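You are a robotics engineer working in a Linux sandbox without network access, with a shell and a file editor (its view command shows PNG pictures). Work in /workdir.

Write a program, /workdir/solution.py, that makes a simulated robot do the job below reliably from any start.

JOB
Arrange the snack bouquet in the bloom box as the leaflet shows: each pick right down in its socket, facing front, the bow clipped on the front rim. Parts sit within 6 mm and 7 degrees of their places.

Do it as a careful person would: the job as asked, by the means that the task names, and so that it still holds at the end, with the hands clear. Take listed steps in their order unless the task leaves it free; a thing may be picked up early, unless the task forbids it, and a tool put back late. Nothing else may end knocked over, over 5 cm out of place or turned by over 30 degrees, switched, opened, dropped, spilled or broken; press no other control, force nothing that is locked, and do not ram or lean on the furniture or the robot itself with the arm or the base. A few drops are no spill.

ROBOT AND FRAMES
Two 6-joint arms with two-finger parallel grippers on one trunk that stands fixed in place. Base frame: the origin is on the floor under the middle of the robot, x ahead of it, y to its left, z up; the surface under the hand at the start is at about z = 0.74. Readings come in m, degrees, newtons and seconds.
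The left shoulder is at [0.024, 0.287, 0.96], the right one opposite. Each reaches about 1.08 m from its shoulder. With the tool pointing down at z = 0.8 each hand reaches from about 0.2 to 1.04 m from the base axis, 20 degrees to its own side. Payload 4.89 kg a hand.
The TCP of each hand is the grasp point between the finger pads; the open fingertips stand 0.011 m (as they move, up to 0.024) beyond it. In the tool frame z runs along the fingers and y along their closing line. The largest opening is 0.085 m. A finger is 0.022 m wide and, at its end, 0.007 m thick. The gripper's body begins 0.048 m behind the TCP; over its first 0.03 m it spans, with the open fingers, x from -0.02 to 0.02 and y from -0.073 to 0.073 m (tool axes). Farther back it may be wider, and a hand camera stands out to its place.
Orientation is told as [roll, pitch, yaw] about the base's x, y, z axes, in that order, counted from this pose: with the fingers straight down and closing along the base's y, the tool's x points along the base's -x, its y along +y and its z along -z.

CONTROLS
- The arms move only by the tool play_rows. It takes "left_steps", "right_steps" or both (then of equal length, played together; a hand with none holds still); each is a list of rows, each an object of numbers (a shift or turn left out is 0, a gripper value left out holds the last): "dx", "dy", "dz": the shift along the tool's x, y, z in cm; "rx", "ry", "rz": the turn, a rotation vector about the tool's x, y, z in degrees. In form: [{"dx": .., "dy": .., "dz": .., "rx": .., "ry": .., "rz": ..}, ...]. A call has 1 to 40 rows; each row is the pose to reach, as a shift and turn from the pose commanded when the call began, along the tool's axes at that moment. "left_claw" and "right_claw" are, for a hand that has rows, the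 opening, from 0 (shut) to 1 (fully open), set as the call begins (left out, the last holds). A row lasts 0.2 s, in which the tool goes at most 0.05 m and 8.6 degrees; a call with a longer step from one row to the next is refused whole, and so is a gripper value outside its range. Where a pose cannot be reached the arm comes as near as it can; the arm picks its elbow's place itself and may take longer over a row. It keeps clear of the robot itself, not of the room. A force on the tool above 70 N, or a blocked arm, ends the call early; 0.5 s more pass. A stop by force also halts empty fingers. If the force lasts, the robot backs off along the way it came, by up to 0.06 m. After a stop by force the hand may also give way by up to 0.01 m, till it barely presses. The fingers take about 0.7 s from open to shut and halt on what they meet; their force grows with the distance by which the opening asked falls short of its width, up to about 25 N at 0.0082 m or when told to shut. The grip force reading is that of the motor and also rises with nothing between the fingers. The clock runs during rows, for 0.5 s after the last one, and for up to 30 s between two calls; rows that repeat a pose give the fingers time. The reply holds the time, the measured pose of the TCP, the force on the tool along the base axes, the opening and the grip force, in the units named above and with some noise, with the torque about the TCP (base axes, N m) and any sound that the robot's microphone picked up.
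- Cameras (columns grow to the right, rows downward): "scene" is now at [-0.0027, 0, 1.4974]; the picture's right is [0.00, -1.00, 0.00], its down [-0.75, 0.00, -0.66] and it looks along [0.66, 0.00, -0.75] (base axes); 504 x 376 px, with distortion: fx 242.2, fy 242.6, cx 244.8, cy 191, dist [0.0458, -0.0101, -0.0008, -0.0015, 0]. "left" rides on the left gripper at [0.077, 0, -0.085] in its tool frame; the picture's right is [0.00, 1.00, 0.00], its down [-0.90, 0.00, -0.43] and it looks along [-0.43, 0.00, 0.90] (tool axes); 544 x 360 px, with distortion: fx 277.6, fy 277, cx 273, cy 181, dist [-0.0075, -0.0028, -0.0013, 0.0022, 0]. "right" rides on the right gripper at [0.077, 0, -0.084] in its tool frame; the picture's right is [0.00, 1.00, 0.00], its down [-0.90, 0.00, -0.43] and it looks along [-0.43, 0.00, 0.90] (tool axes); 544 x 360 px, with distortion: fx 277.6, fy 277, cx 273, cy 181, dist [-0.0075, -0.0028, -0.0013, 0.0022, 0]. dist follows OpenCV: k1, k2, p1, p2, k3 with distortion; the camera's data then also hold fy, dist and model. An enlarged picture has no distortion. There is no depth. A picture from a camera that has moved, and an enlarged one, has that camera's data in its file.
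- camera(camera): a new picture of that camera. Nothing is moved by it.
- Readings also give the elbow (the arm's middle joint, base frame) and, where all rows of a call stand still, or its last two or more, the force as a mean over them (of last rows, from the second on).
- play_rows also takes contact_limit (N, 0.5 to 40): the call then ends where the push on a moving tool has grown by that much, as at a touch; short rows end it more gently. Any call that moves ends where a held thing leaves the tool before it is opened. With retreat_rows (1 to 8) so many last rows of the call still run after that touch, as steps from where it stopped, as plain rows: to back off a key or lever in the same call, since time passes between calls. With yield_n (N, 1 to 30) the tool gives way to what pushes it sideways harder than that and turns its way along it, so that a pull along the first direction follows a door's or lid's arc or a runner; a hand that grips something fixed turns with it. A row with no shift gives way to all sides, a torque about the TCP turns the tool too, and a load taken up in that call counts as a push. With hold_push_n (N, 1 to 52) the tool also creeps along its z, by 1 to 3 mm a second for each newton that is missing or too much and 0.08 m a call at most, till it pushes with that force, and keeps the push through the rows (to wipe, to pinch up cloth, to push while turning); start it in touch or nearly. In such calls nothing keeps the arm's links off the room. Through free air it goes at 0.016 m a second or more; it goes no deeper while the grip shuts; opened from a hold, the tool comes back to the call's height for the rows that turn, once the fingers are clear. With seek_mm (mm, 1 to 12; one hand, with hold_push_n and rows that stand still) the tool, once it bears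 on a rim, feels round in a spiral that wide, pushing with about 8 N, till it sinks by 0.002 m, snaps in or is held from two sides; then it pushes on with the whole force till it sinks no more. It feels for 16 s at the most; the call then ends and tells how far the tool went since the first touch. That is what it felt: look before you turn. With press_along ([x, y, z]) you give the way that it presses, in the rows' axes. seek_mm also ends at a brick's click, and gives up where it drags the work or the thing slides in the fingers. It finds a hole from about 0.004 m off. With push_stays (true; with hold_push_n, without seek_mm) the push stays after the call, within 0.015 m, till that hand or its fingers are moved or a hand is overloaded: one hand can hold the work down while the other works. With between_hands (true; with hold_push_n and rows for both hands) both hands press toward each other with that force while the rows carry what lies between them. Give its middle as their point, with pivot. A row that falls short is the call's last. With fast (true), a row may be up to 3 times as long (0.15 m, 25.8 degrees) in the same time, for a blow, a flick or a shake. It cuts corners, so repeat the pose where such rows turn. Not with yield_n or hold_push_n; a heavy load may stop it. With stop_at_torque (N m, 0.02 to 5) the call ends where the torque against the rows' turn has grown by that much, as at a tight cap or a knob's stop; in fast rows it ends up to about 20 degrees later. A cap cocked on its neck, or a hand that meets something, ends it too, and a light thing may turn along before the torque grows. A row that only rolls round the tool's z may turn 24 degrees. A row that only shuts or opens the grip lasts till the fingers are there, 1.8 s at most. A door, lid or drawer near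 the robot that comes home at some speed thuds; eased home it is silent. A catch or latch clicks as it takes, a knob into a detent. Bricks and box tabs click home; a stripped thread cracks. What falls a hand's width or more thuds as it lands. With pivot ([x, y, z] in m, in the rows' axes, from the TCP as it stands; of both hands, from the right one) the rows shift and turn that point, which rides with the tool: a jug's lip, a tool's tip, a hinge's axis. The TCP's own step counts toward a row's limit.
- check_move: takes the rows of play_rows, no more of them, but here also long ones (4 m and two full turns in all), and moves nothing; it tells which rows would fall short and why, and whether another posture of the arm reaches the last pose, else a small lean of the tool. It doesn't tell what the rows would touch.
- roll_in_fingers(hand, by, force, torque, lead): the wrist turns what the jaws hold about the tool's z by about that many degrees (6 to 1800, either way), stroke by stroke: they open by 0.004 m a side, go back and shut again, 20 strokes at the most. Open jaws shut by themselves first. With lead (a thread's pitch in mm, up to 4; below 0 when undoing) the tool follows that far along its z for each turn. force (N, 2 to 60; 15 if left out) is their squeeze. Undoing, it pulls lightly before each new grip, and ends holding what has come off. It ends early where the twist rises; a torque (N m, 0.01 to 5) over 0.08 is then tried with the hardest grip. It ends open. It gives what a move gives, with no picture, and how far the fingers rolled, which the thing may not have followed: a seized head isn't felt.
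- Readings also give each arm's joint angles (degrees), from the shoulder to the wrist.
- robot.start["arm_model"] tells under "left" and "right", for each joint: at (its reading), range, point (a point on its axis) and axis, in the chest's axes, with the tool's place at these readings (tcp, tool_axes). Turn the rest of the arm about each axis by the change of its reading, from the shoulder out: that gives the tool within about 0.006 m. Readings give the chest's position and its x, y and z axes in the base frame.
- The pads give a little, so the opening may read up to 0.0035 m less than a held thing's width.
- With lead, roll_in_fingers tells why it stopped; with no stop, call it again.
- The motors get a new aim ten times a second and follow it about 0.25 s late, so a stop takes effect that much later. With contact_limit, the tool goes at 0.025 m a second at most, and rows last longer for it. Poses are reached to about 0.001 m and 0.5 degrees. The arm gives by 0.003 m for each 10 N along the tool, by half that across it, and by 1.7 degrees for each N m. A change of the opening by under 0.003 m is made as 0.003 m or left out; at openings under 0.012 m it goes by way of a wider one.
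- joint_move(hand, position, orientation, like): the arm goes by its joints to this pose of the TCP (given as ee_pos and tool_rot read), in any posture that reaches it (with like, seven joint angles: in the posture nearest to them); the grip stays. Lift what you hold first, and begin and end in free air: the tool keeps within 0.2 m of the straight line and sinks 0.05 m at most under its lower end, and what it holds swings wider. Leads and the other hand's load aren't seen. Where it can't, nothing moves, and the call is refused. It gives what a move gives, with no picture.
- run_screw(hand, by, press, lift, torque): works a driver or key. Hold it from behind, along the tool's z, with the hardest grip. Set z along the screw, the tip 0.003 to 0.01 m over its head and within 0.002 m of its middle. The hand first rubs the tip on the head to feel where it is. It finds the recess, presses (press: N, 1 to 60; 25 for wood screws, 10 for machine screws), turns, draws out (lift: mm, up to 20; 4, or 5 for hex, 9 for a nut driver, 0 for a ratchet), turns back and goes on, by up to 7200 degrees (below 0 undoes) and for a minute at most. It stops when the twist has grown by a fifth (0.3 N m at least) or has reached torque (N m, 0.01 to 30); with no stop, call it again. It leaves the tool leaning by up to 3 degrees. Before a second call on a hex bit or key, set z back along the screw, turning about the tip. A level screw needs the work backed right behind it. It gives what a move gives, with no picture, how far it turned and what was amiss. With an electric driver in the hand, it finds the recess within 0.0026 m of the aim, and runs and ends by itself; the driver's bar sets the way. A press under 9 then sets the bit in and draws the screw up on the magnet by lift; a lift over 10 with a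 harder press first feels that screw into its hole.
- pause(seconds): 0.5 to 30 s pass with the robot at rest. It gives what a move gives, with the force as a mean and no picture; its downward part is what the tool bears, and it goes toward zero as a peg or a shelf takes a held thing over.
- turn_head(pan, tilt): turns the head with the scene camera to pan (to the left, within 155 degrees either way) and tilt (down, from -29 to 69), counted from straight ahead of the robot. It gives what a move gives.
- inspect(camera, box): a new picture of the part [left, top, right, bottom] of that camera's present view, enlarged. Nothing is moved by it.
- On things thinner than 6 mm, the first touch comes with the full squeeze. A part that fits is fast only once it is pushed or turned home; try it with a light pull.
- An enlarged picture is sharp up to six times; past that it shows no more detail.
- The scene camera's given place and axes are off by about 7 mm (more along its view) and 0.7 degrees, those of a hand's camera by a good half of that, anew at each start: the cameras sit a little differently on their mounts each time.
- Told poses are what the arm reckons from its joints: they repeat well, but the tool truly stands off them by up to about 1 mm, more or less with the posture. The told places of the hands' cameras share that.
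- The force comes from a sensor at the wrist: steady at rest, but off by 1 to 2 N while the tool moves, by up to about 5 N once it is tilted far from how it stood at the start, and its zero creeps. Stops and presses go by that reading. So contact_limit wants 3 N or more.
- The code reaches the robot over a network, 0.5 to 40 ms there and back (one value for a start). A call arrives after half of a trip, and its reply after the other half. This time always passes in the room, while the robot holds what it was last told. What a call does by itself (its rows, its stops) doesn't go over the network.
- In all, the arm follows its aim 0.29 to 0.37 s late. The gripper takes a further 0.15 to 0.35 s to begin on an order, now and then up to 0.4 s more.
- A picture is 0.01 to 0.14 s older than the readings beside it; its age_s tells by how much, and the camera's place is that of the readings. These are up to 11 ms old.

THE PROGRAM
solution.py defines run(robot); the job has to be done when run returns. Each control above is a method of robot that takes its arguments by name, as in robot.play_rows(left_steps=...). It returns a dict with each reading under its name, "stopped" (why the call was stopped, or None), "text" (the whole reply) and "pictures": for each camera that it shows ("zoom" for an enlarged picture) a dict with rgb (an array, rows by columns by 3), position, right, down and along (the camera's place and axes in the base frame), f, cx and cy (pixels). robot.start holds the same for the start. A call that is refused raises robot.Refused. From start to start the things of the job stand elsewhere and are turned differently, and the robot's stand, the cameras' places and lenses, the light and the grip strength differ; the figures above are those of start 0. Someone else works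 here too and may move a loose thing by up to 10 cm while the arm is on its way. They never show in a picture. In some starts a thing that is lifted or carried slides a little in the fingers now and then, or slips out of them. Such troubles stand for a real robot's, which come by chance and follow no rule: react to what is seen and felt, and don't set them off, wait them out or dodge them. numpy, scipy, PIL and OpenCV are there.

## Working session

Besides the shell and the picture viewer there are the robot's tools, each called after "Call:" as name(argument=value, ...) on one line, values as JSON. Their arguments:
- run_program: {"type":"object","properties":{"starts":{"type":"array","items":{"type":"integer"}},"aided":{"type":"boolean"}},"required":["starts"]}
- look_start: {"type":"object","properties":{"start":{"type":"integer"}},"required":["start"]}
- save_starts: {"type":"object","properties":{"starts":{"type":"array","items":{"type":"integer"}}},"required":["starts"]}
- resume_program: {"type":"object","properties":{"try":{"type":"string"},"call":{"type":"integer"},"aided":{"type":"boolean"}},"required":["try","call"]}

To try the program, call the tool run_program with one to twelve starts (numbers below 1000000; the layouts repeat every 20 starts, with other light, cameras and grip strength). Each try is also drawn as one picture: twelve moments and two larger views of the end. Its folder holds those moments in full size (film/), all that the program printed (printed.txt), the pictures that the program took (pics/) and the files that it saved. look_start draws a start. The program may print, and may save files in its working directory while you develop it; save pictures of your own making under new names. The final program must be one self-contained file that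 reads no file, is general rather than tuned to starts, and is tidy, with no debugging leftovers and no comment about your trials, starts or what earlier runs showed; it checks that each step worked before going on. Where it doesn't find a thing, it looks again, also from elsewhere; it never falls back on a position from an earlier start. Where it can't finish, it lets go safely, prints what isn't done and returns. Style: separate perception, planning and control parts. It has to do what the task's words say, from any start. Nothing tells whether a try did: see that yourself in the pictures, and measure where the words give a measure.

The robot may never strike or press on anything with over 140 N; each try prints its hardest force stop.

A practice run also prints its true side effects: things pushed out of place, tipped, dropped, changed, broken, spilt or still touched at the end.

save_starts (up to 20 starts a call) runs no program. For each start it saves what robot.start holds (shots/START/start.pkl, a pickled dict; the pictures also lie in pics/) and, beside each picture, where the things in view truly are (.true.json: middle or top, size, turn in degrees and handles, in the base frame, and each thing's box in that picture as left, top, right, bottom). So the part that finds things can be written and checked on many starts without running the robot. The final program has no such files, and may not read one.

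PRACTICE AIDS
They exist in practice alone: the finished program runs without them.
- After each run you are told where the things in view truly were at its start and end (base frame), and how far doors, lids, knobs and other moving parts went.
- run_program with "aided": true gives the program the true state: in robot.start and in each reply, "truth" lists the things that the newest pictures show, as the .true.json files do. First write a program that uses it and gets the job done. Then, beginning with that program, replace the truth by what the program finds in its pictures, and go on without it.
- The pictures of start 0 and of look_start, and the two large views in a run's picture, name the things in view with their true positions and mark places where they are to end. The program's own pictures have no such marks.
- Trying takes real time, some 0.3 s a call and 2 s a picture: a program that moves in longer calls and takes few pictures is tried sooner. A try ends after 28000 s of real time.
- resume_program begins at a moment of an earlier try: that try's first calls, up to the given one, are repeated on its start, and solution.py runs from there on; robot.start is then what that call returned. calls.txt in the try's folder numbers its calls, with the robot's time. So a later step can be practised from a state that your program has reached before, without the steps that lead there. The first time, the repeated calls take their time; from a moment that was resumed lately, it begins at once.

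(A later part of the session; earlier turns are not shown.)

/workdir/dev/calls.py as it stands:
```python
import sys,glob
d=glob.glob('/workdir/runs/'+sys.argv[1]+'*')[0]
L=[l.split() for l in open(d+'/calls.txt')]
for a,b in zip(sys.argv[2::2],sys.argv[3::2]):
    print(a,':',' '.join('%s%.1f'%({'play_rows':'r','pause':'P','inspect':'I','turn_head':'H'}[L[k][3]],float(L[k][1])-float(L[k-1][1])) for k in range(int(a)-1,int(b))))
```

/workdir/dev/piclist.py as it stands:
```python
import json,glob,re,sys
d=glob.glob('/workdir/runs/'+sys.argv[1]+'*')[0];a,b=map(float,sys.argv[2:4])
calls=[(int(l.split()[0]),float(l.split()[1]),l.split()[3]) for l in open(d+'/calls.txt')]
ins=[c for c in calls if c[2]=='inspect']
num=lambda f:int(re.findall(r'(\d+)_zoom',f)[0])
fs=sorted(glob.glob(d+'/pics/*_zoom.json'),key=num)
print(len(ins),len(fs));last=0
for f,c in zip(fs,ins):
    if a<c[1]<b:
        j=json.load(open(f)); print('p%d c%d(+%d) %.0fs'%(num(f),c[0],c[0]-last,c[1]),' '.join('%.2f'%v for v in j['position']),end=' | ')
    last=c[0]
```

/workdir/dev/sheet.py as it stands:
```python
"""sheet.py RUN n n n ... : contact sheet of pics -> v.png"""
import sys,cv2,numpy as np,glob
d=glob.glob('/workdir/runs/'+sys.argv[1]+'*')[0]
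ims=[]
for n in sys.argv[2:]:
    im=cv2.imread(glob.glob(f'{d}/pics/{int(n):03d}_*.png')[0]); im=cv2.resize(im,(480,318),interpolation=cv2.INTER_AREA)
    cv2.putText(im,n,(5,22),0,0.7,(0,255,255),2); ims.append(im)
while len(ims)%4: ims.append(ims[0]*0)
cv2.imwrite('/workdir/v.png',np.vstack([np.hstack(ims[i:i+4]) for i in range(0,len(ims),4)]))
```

View /workdir/v.png

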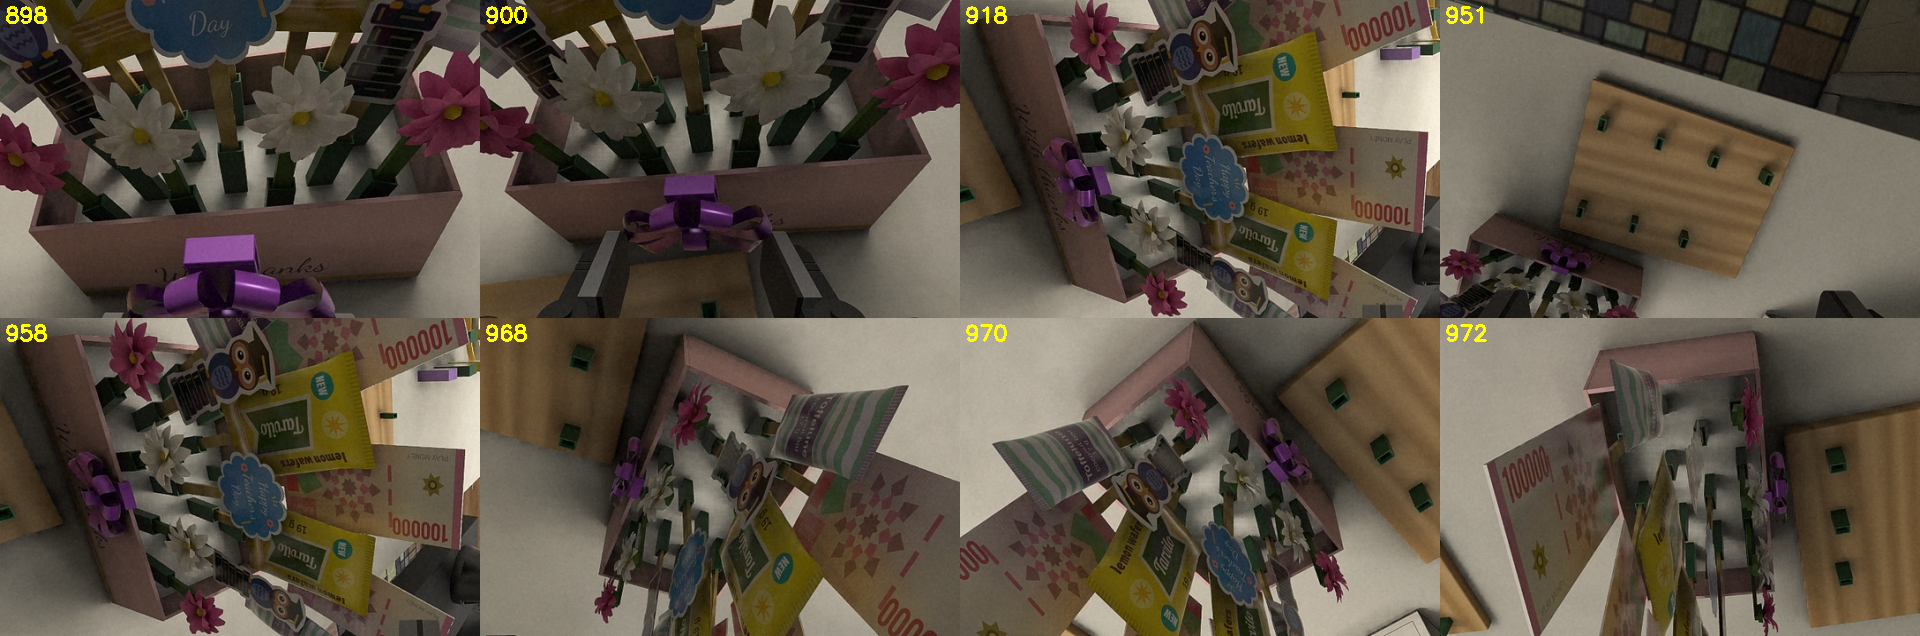

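```bash
cd /workdir && python3 dev/piclist.py 052_start159 1230 1860; echo; ls runs/052_start159/film
```

```text
212 212
p551 c497(+3) 1231s 0.52 0.09 1.23 | p554 c500(+3) 1236s 0.64 0.09 1.06 | p568 c513(+13) 1270s 0.51 0.26 1.12 | p576 c521(+8) 1289s 0.51 0.26 1.13 | p579 c524(+3) 1298s 0.48 0.46 1.05 | p581 c526(+2) 1301s 0.38 0.32 1.05 | p583 c528(+2) 1305s 0.56 0.18 1.05 | p587 c532(+4) 1318s 0.59 0.59 1.04 | p590 c535(+3) 1322s 0.50 0.52 0.95 | p594 c538(+3) 1330s 0.54 0.16 1.04 | p597 c541(+3) 1341s 0.53 0.60 1.04 | p599 c543(+2) 1345s 0.39 0.38 0.95 | p601 c545(+2) 1351s 0.60 0.36 1.05 | p605 c549(+4) 1364s 0.41 0.35 0.91 | p609 c553(+4) 1376s 0.40 0.34 0.90 | p615 c559(+6) 1393s 0.37 -0.15 1.03 | p621 c564(+5) 1402s 0.60 0.14 1.03 | p623 c566(+2) 1403s 0.37 0.21 0.87 | p637 c580(+14) 1449s 0.64 0.07 1.00 | p639 c582(+2) 1452s 0.46 0.30 1.00 | p641 c584(+2) 1453s 0.43 0.01 1.08 | p646 c589(+5) 1468s 0.35 0.27 1.18 | p649 c592(+3) 1474s 0.35 0.27 1.02 | p666 c608(+16) 1518s 0.74 0.19 1.12 | p668 c610(+2) 1523s 0.39 0.31 1.18 | p670 c612(+2) 1526s 0.39 0.04 1.12 | p672 c614(+2) 1530s 0.65 -0.03 1.12 | p674 c616(+2) 1535s 0.64 0.32 1.11 | p686 c627(+11) 1566s 0.34 -0.12 0.98 | p688 c629(+2) 1569s 0.58 0.01 0.96 | p690 c631(+2) 1570s 0.33 0.06 1.10 | p693 c634(+3) 1580s 0.53 0.12 1.31 | p696 c637(+3) 1585s 0.61 0.08 1.15 | p709 c650(+13) 1620s 0.63 0.24 1.12 | p719 c659(+9) 1648s 0.34 -0.15 1.02 | p721 c661(+2) 1652s 0.58 -0.03 1.00 | p723 c663(+2) 1653s 0.34 0.03 1.15 | p726 c666(+3) 1663s 0.48 0.16 1.34 | p729 c669(+3) 1668s 0.48 0.16 1.14 | p743 c683(+14) 1702s 0.35 -0.16 0.98 | p745 c685(+2) 1706s 0.58 -0.03 0.96 | p747 c687(+2) 1707s 0.34 0.03 1.11 | p750 c690(+3) 1717s 0.48 0.16 1.35 | p753 c693(+3) 1722s 0.48 0.16 1.15 | p767 c706(+13) 1756s 0.70 0.35 1.13 |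 p777 c716(+10) 1786s 0.34 -0.16 0.98 | p779 c718(+2) 1790s 0.58 -0.03 0.96 | p781 c720(+2) 1791s 0.35 0.04 1.12 | p785 c724(+4) 1802s 0.35 0.23 1.32 | p789 c728(+4) 1809s 0.35 0.23 1.11 | p802 c740(+12) 1842s 0.74 0.12 1.14 | p804 c742(+2) 1847s 0.38 0.29 1.20 | p806 c744(+2) 1850s 0.31 0.19 1.20 | p808 c746(+2) 1855s 0.64 -0.05 1.13 | 
00_0s.png
01_59s.png
02_129s.png
03_230s.png
04_369s.png
05_571s.png
06_783s.png
07_1023s.png
08_1261s.png
09_1555s.png
10_1920s.png
11_2286s.png
```

```bash
cd /workdir && python3 dev/sheet.py 052_start159 554 568 576 579 581 583 594 599 601 605 609 615 621 623 637 641; python3 dev/calls.py 052_start159 497 590
```

```text
497 : I0.1 r2.6 r3.1 I0.0 r2.5 r1.1 r1.1 P2.1 r5.7 P2.0 r4.9 r2.0 r3.5 r2.3 r3.4 r2.7 I0.1 r2.2 r2.1 r5.7 r2.0 r2.1 r3.5 r1.9 I0.1 r2.4 r5.9 I0.0 r3.3 I0.1 r4.1 I0.1 r4.8 r4.3 r4.0 I0.0 r2.0 r1.9 I0.0 r6.2 r2.0 I0.0 r6.8 r3.9 I0.1 r3.9 I0.0 r6.0 I0.0 r6.4 r2.4 r4.5 I0.1 r6.0 r2.1 r3.7 I0.1 r3.3 r3.5 r2.9 r2.0 r4.7 I0.0 r2.2 r2.8 r2.7 r1.7 I0.0 P1.1 I0.0 r2.4 r4.0 r3.7 r1.9 r6.0 r2.1 r2.1 r3.5 r2.8 r2.9 r6.1 r4.0 r3.7 I0.1 r3.5 I0.1 P1.0 I0.0 r2.4 r4.4 r6.5 r1.7 I0.1 r2.4
```

View /workdir/v.png

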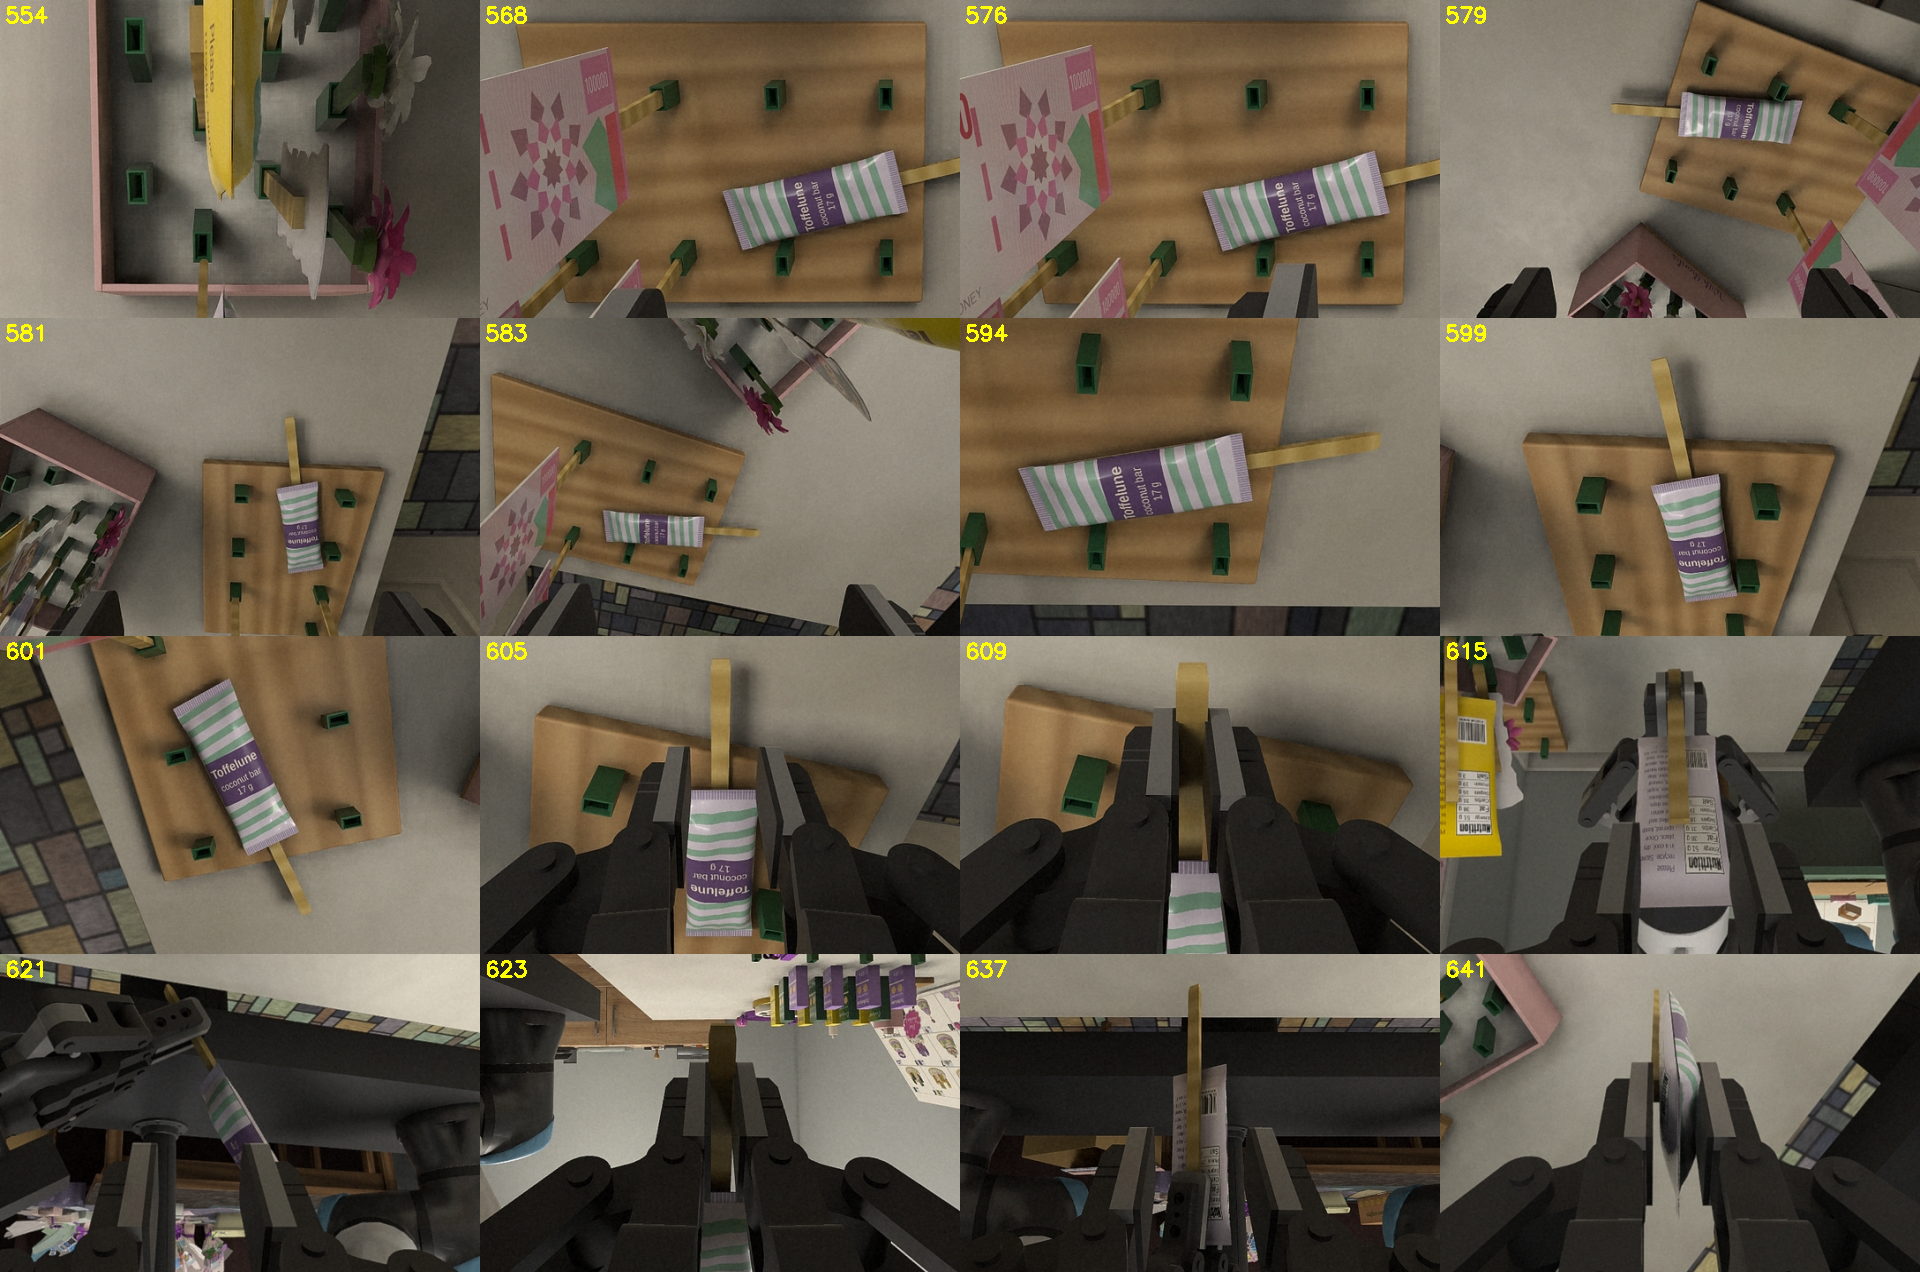

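```bash
cd /workdir && python3 dev/sheet.py 052_start159 811 812 822 824 826 833 835 845 847 852 858 869 873 881 888 891; python3 dev/calls.py 052_start159 745 840
```

```text
745 : r5.2 I0.0 r6.5 r5.5 I0.0 I0.1 r2.0 r1.5 r5.8 r1.9 r3.3 r2.7 r5.4 r5.3 r4.9 I0.1 r2.7 I0.1 P1.0 I0.1 r5.3 r2.8 r2.5 r3.1 r2.3 I0.1 r1.9 I0.0 r3.3 r1.2 r1.1 P2.0 r5.2 r1.5 r2.5 r3.7 r4.9 I0.0 r4.6 I0.0 r6.2 I0.0 r6.1 r5.5 I0.1 r3.5 I0.1 r2.7 I0.0 r5.4 I0.0 r2.6 I0.0 r6.0 I0.0 r2.6 r2.4 r2.1 r5.8 r1.9 r4.1 I0.0 r1.7 r2.2 H1.2 I0.0 r2.8 r7.1 I0.0 r3.4 I0.0 r4.2 I0.0 r5.7 r14.4 r5.0 r2.9 r4.4 r5.9 I0.0 r2.0 r3.1 I0.1 P1.0 I0.0 r8.0 r4.7 r3.0 r4.7 I0.0 r1.9 I0.1 r3.4 r1.1 r1.1 r1.2
```

View /workdir/v.png

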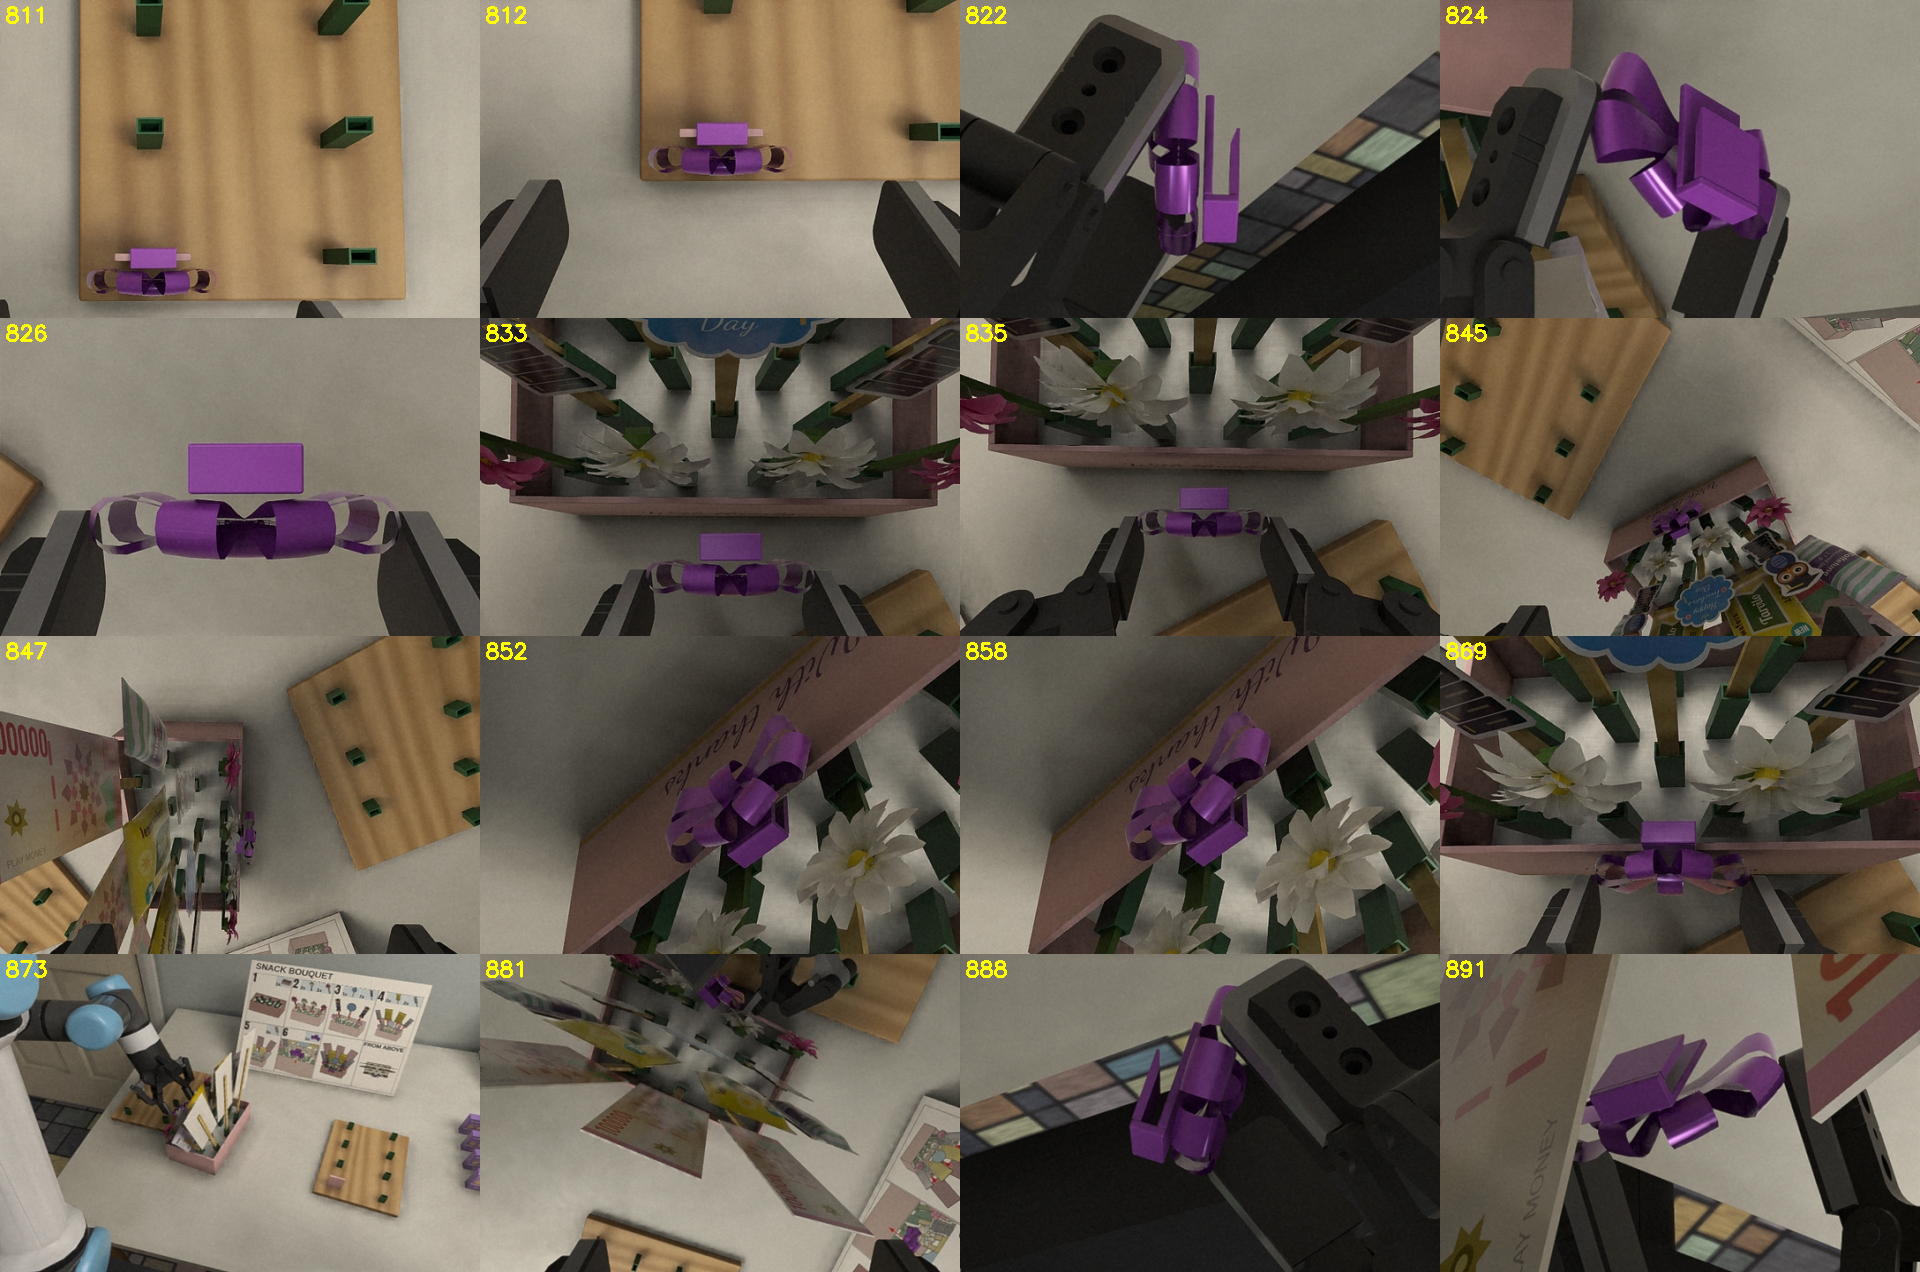

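```bash
cd /workdir && wc -l src/*.py && grep -n "^class \|^def \|    def " src/50_control.py
```

```text
   171 src/10_geometry.py
   270 src/20_models.py
   469 src/30_perception.py
   500 src/40_planning.py
   842 src/50_control.py
  2252 total
16:class Bump(Trouble):
20:class Eye(Camera):
23:    def __init__(self, robot, name):
31:    def view(self, directions, known, slack=0.4 * MM):
40:class Hand:
43:    def __init__(self, robot, side):
48:    def read(self, reply):
53:    def solids(self, tool=None, gap=None):
58:    def view(self, points, margin, known, slack=0.4 * MM):
62:    def play(self, tools, **options):
76:    def fingers(self, gap):
79:    def is_empty(self):
83:    def swing(self, q, pace):
95:    def line(self, tool):
98:    def feel(self, tool, step, force=TOUCH):
102:    def pause(self, seconds):
107:    def force(self):
110:    def bear_down(self, force, step=(0, 0, 0)):
115:    def is_caught(self, free, top):
124:    def settle(self, tool):
132:class Job:
133:    def __init__(self, robot):
141:    def move(self, hand, tool, first=True):
153:    def find_way(self, hand, tool, first):
166:    def ease_out(self, hand, liked, force):
169:    def rest(self, hand):
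173:    def make_way_for(self, hand):
178:    def open_to(self, hand, gap):
186:    def arms(self):
189:    def nearest_hand(self, place):
196:    def look_round(self, hand, points, margin, known, count, tilts, distances, screen=Solids()):
209:    def overview(self, pan, tilt):
213:    def find_stands(self):
230:    def find_room(self):
233:    def scan(self, rack):
248:    def map_clutter(self, tolerance):
254:    def calibrate(self, hand):
268:    def examine(self, rack):
274:    def search_for(self, stand, views, radius):
279:    def locate(self, stand, views, radius):
295:    def lose(self, part):
300:    def regain(self, kind, place):
311:    def spot(self, views, kind, place, radius, *without):
323:    def survey(self):
338:    def find_again(self, stand):
356:    def watch(self, hand, stand):
361:    def hover(self, hand, tool, stand):
369:    def hunt(self, kind):
387:    def look_in_sockets(self, kind, tip, sides, least):
401:    def study(self, kind, guess, *without):
429:    def gauge(self, hand, part):
444:    def audit(self):
459:    def go_after(self, parts=()):
474:    def grasp(self, hand, part, grip, width, pinched=False):
488:    def take(self, hand, part, grip):
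514:    def lift(self, hand, part, liked):
521:    def pick_up(self, part, seat):
544:    def drag(self, part, hand, tool, step):
553:    def pinch(self, part, hand, grip, width, opening):
569:    def hand_over(self, giver, part, seat):
592:    def push_in(self, hand, part, tool):
599:        def left():
602:        def drag():
625:    def clip_on(self, hand, part, tool):
631:    def press_home(self, bow, seat):
636:        def tool(offset):
658:    def set_in(self, hand, part, seat):
663:        def tool(offset):
666:        def lowered(height):
695:    def withdraw(self, hand, opening, up):
700:    def park(self, hand):
708:    def lay_down(self, hand, part):
720:    def held(self):
723:    def attempt(self, action, *arguments):
732:    def take_stock(self, trouble):
743:    def persist(self, action, *arguments):
747:    def fetch(self, kind, seat, choice):
752:        def order(plan):
766:    def fill(self, kind, seat, choice):
781:    def empty_seats(self, step):
785:    def let_go(self):
790:    def work_on(self, step, searching):
809:    def complete(self, step):
817:    def arrange(self):
824:    def finish(self):
837:def run(robot):
```

```bash
cd /workdir && sed -n 1,330p src/50_control.py
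```

```text
# ======================================================================================
# Control
# ======================================================================================

ROW_KEYS = "dx", "dy", "dz", "rx", "ry", "rz"
TOUCH, FIRM = 4.0, 35.0  # newtons
EMPTY = 0.3 * MM  # shut fingers with nothing between them read less
FRICTION = 0.5  # of a stick on a socket, at the most
TRIES = 8
FAINT, PLAIN = 0.025, 0.15  # the likeness of a loose part that is worth a closer look, and of one that leaves no doubt
NUDGES = np.array([(0, 0), (0, 0), (0, 1.5), (0, -1.5), (1.5, 0), (-1.5, 0)]) * MM


class Bump(Trouble):
    """A hand has met something where the way was thought to be free."""


class Eye(Camera):
    """A camera of the robot."""

    def __init__(self, robot, name):
        super().__init__()
        self.robot, self.name = robot, name
        picture = robot.start["pictures"][name]
        self.f, self.centre = picture["f"], np.array([picture["cx"], picture["cy"]])
        self.size = np.array(picture["rgb"].shape[1::-1])
        self.balanced(picture["rgb"])

    def view(self, directions, known, slack=0.4 * MM):
        """An enlarged picture that takes in the directions, which are given in the camera's frame."""
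        pixels = np.clip(self.f * directions[:, :2] / np.maximum(directions[:, 2:], 0.01) + self.centre, 0, self.size)
        size = self.size * np.clip((np.ptp(pixels, axis=0) / self.size).max(), 0.2, 1)
        corner = np.clip((pixels.min(0) + pixels.max(0) - size) / 2, 0, self.size - size)
        reply = self.robot.inspect(camera=self.name, box=[int(round(v)) for v in (*corner, *corner + size)])
        return View(reply["pictures"]["zoom"], self, known, slack)


class Hand:
    """One arm with its gripper and camera."""

    def __init__(self, robot, side):
        self.robot, self.side, self.arm, self.eye = robot, side, Arm(side), Eye(robot, side)
        self.home, self.trail = shift(0.4, 0.62 * self.arm.sign, 1.12) @ DOWN, []
        self.read(robot.start)

    def read(self, reply):
        axes = Rotation.from_euler("xyz", reply[f"{self.side}_tool_rot"], degrees=True).as_matrix()
        self.pose = pose(reply[f"{self.side}_ee_pos"], axes) @ DOWN
        self.gap = reply[f"{self.side}_finger_gap"]

    def solids(self, tool=None, gap=None):
        tool = self.pose if tool is None else tool
        links = self.arm.links.at(self.arm.frames(np.nan_to_num(self.arm.joints(tool)))[:4])
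        return links + gripper(self.gap if gap is None else gap).at(tool)

    def view(self, points, margin, known, slack=0.4 * MM):
        local = apply(inv(self.pose @ CAMERA @ self.eye.mount), points)
        return self.eye.view((local[:, None] + CORNERS * (margin, margin, 0)).reshape(-1, 3), known, slack)

    def play(self, tools, **options):
        """Go through the tool poses, a row for each; True if a touch has ended the move."""
        steps = untwist(inv(self.pose) @ tools) * np.repeat((100, 180 / np.pi), 3)
        rows = [dict(zip(ROW_KEYS, step)) for step in steps.tolist()]
        try:
            reply = self.robot.play_rows(**{f"{self.side}_steps": rows + rows[-1:]}, **options)
        except self.robot.Refused as refusal:
            raise Trouble(str(refusal)) from refusal
        self.read(reply)
        why = reply["stopped"]
        if why and "as much as was asked" not in why:
            raise Trouble(why) if "left the tool" in why else Bump(why)
        return bool(why)

    def fingers(self, gap):
        self.play(np.repeat(self.pose[None], 3, 0), **{f"{self.side}_claw": min(gap / FULL_GAP, 1.0)})

    def is_empty(self):
        self.fingers(0)
        return self.gap < EMPTY

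    def swing(self, q, pace):
        """Go straight in the joints, easing off and on, and never fast downward."""
        start = self.arm.joints(self.pose)
        self.trail.append(start)
        tools = self.arm.tool(np.linspace(start, q, 41))
        length, angle = apart(tools[:-1], tools[1:])
        rows = 40 * max(length.max() / 0.042 / pace, angle.max() / 7.6 / pace, -np.diff(tools[:, 2, 3]).min() / 0.02)
        calls = int(rows // 35) + 1
        speeds = np.convolve(np.ones(int(rows / calls) + 1), np.ones(3))
        for call in range(calls):
            self.play(self.arm.tool(start + np.outer(call + speeds.cumsum() / speeds.sum(), q - start) / calls))

    def line(self, tool):
        self.play(between(self.pose, tool))

    def feel(self, tool, step, force=TOUCH):
        """Go straight and slowly; True if a touch has ended the move."""
        return self.play(between(self.pose, tool, step), contact_limit=force)

    def pause(self, seconds):
        reply = self.robot.pause(seconds=seconds)
        self.read(reply)
        return reply

    def force(self):
        return np.array(self.pause(1.5)[f"{self.side}_contact_force"])

    def bear_down(self, force, step=(0, 0, 0)):
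        """Press straight down from where the tool touches, and keep that up through a level step."""
        way = placed(np.outer(np.clip(np.linspace(-0.4, 1, 32), 0, 1), step), self.pose[None])
        self.play(way, hold_push_n=force, press_along=(-self.pose[2, :3]).tolist())

    def is_caught(self, free, top):
        """Whether what is held resists a light pull on its way up to a height; free is the force on it in free air."""
        for _ in range(20):
            push = (self.force() - free) @ UP
            if push < -1.5 or self.pose[2, 3] > top:
                break
            self.line(pose(UP * (1 + max(push, 0) / 4) * MM) @ self.pose)
        return push < -1.5

    def settle(self, tool):
        """Take out what is left of the error at a pose."""
        for _ in range(2):
            distance, angle = apart(self.pose, tool)
            if distance > 0.3 * MM or angle > 0.12:
                self.line(tool)


class Job:
    def __init__(self, robot):
        self.robot, self.head = robot, Eye(robot, "scene")
        self.hands = [Hand(robot, "left"), Hand(robot, "right")]
        self.world = World(self.hands)
        self.surfaces = []

    # ---- moving ----

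    def move(self, hand, tool, first=True):
        """Take the hand to a pose, round all that is known; out of a tight spot it first feels its way."""
        for force in (6, 10):
            if self.world.as_it_is(hand).room(hand.arm.joints(hand.pose[None]), 0)[0] < -0.003:
                self.ease_out(hand, UP, force)
        for _ in range(2):
            for q in self.find_way(hand, tool, first)[1:]:
                hand.swing(q, 0.8 if self.world.load(hand) else 1.0)
            if apart(hand.pose, tool)[0] < 0.005:
                return
        raise Bump(f"the {hand.side} hand did not get where it was sent")

    def find_way(self, hand, tool, first):
        """The postures on a free way to a pose; for a hand that goes first, the other one makes way if it has to."""
        world, other = self.world, self.world.other(hand)
        route = plan_route(world, hand, tool, [(0.15, 120), (0.1, 300)])
        if route is None and first and not world.load(other):
            with contextlib.suppress(NoWay):
                self.move(other, other.home, first=False)
        if route is None:
            route = plan_route(world, hand, tool, [(0.1, 300), (0.05, 400), (0.0, 400)])
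        if route is None:
            raise NoWay(f"no free way for the {hand.side} hand")
        return route

    def ease_out(self, hand, liked, force):
        hand.feel(plan_exit(self.world, hand, liked), 3.5 * MM, force)

    def rest(self, hand):
        if apart(hand.pose, hand.home)[0] > 0.01:
            self.move(hand, hand.home)

    def make_way_for(self, hand):
        other = self.world.other(hand)
        if not self.world.load(other):
            self.rest(other)

    def open_to(self, hand, gap):
        """Set the opening of an empty hand, where its fingers have room for that."""
        if abs(gap - hand.gap) > 0.002:
            mover = self.world.mover(hand, gap, load=jaws(max(gap, hand.gap)))
            if mover.room(hand.arm.joints(hand.pose[None]), 0.01)[0] < 0.004:
                self.rest(hand)
            hand.fingers(gap)

    def arms(self):
        return join(hand.solids() for hand in self.hands).grown(0.0015)

    def nearest_hand(self, place):
        """The free hand that is to look at a place; one whose camera is dazzled counts as farther off."""
        return min((hand for hand in self.hands if not self.world.load(hand)),
                   key=lambda hand: np.linalg.norm(hand.arm.base[:2, 3] - place[:2]) + 0.6 * np.mean(hand.eye.glares))

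    # ---- looking ----

    def look_round(self, hand, points, margin, known, count, tilts, distances, screen=Solids()):
        """Pictures of the points from several sides, past the screen and what is known to stand round them."""
        world = self.world
        self.make_way_for(hand)
        self.open_to(hand, FULL_GAP)
        views = []
        for tool in viewpoints(world.as_it_is(hand), points, known + screen + world.clutter, count, tilts, distances):
            self.move(hand, tool)
            views.append(hand.view(points, margin, known + self.arms()))
        if len(views) < 2:
            raise NoWay("no place to look from")
        return views

    def overview(self, pan, tilt):
        self.robot.turn_head(pan=pan, tilt=tilt)
        return self.head.view(CORNERS[1::2] * (0.6, 0.4, 1), self.arms())

    def find_stands(self):
        """Where the box and the racks stand, roughly."""
        world, places = self.world, on_table(np.arange(0.3, 1.1, 0.008), np.arange(-0.7, 0.7, 0.008))
        stands = [Thing(BOX, np.eye(4))] + [Thing(model, np.eye(4)) for model, _ in RACKS]
        parts = [Thing(kind, seat, rack) for rack, (_, seats) in zip(stands[1:], RACKS) for kind, seat in seats]
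        wanted = list(stands)
        for pan, tilt in ((0, 50), (22, 50), (-22, 50), (0, 40), (0, 62)):
            view = self.overview(pan, tilt)
            for stand in list(wanted):
                stand.local, score = find_stand([view], stand.model, [p for p in parts if p.carrier is stand], places)
                if score > 0.1:
                    wanted.remove(stand)
            if not wanted:
                world.box, world.racks, world.parts = stands[0], stands[1:], parts
                return
        raise Trouble(f"the {wanted[0].model.name} is not to be seen")

    def find_room(self):
        self.world.bare = bare_places(self.overview(0, 60), self.world.things(*self.hands))

    def scan(self, rack):
        """Three pictures a little apart, for what else stands round the rack and the box."""
        hand, behind = self.nearest_hand(rack.pose[:3, 3]), rack.pose[:3, 1]
        target = (rack.pose + self.world.box.pose)[:3, 3] / 2 + 0.1 * behind + 0.12 * UP
        heading = np.degrees(np.arctan2(behind[1], behind[0]))
        tools = sights(target, heading + np.array([0, -20, 20]), (45, 35), (0.5, 0.56))
        tools = tools[:, None] @ CAMERA @ placed(np.array([(0, 0, 0), (0.04, 0, 0), (0, -0.04, 0)])) @ inv(CAMERA)
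        cost = self.world.carrier(hand).strain(tools, 0.02, 0.04) + 0.1 * np.arange(len(tools))
        views = []
        for tool in tools[cost.argmin()]:
            self.move(hand, tool)
            views.append(hand.eye.view(CORNERS[1::2], self.arms()))
        self.surfaces.append((views[0], surface_points(views)))
        self.rest(hand)

    def map_clutter(self, tolerance):
        points = np.concatenate([apply(view.pose, local) for view, local in self.surfaces])
        points = points[points[:, 2] > TABLE + 0.035]
        beside = self.world.things(*self.hands).distance(points * (1, 1, 0) + UP * TABLE) > tolerance
        self.world.clutter = columns_under(points[beside])

    def calibrate(self, hand):
        """How the hand's camera sits on its mount, and where the box stands, from all round the box."""
        box = self.world.box
        for _ in range(2):
            views = self.look_round(hand, apply(box.pose, ring(95, 56, 60)), 0.03,
                                    self.world.things(box, *self.hands), 6, (10, 25, 40), (0.24, 0.3, 0.36))
            guess, _ = find_stand(views, BOX, [], around(box.pose[:3, 3], 0.12, 0.008))
            found = fit(views, BOX.solids, guess, spread_of(0.01, 3) * LEVEL, 0.008, spread_of(0.005, 0.4))
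            box.local = found.pose
            if found.share > 0.55:
                hand.eye.mount = hand.eye.mount @ found.mount
                return
        raise Trouble("the box does not look as it should")

    def examine(self, rack):
        """Where a rack stands, from close by."""
        points = apply(rack.pose, ring(83, 110, 30))
        views = self.look_round(self.nearest_hand(rack.pose[:3, 3]), points, 0.1, Solids(), 3, (25, 40), (0.36, 0.42))
        self.locate(rack, views, 0.04)

    def search_for(self, stand, views, radius):
        heading = np.degrees(np.arctan2(stand.pose[1, 0], stand.pose[0, 0]))
        return find_stand(views, stand.model, self.world.load(stand), around(stand.pose[:3, 3], radius, 0.008),
                          heading + np.arange(-48, 49, 4))

    def locate(self, stand, views, radius):
        """Set the pose of the box or a rack from pictures; with a radius, it is first searched for that far.

        False if the pictures take in too little of it.
        """
        guess = self.search_for(stand, views, radius)[0] if radius else stand.pose
        solids = stand.model.solids + self.world.cargo(stand).grown(0.002).blank()
        found = fit(views, solids, guess, spread_of(0.003, 1) * LEVEL, 0.004 if radius else 0.002)
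        if found.visible < 40 and not radius:
            return False
        stand.doubted = found.share < 0.4
        if stand.doubted:
            raise Trouble(f"the {stand.model.name} is not where it was")
        stand.local = found.pose
        return True

    def lose(self, part):
        part.pass_to(None)
        self.world.parts.remove(part)
        self.world.missing.append(part)

    def regain(self, kind, place):
        """Enter a missing part at the place where it has been found."""
        world, part = self.world, Thing(kind, place)
        world.missing.remove(min(world.missing, key=lambda lost: (lost.model is not kind, apart(lost.pose, place)[0])))
        world.parts.append(part)
        tops = world.clutter.poses[:, :3, 3] + world.clutter.halves * UP
        world.clutter = world.clutter[part.solids().distance(tops) > 0.02]
        if kind is BOW and straddles_rim(inv(world.box.pose) @ place):
            part.pass_to(world.box)
        return part

    def spot(self, views, kind, place, radius, *without):
        """The pose and likeness of what looks most like a loose part of the kind near the place."""
        world = self.world
        if kind is BOW:
            found, score = find_on_rim(views, world.box.pose @ RIM)
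            if score > 0.17:
                return found, score
        alike = (join(part.solids() for part in world.parts if part not in without)
                 + world.things().only("socket", "holder"))
        views = [view.masked(alike.grown(0.002)) for view in views]
        return find_bow(views, place, radius) if kind is BOW else find_loose(views, kind, place, radius)

    def survey(self):
        for hand in self.hands:
            self.rest(hand)
        self.find_stands()
        self.find_room()
        self.surfaces = []
        for rack in self.world.racks:
            self.scan(rack)
```

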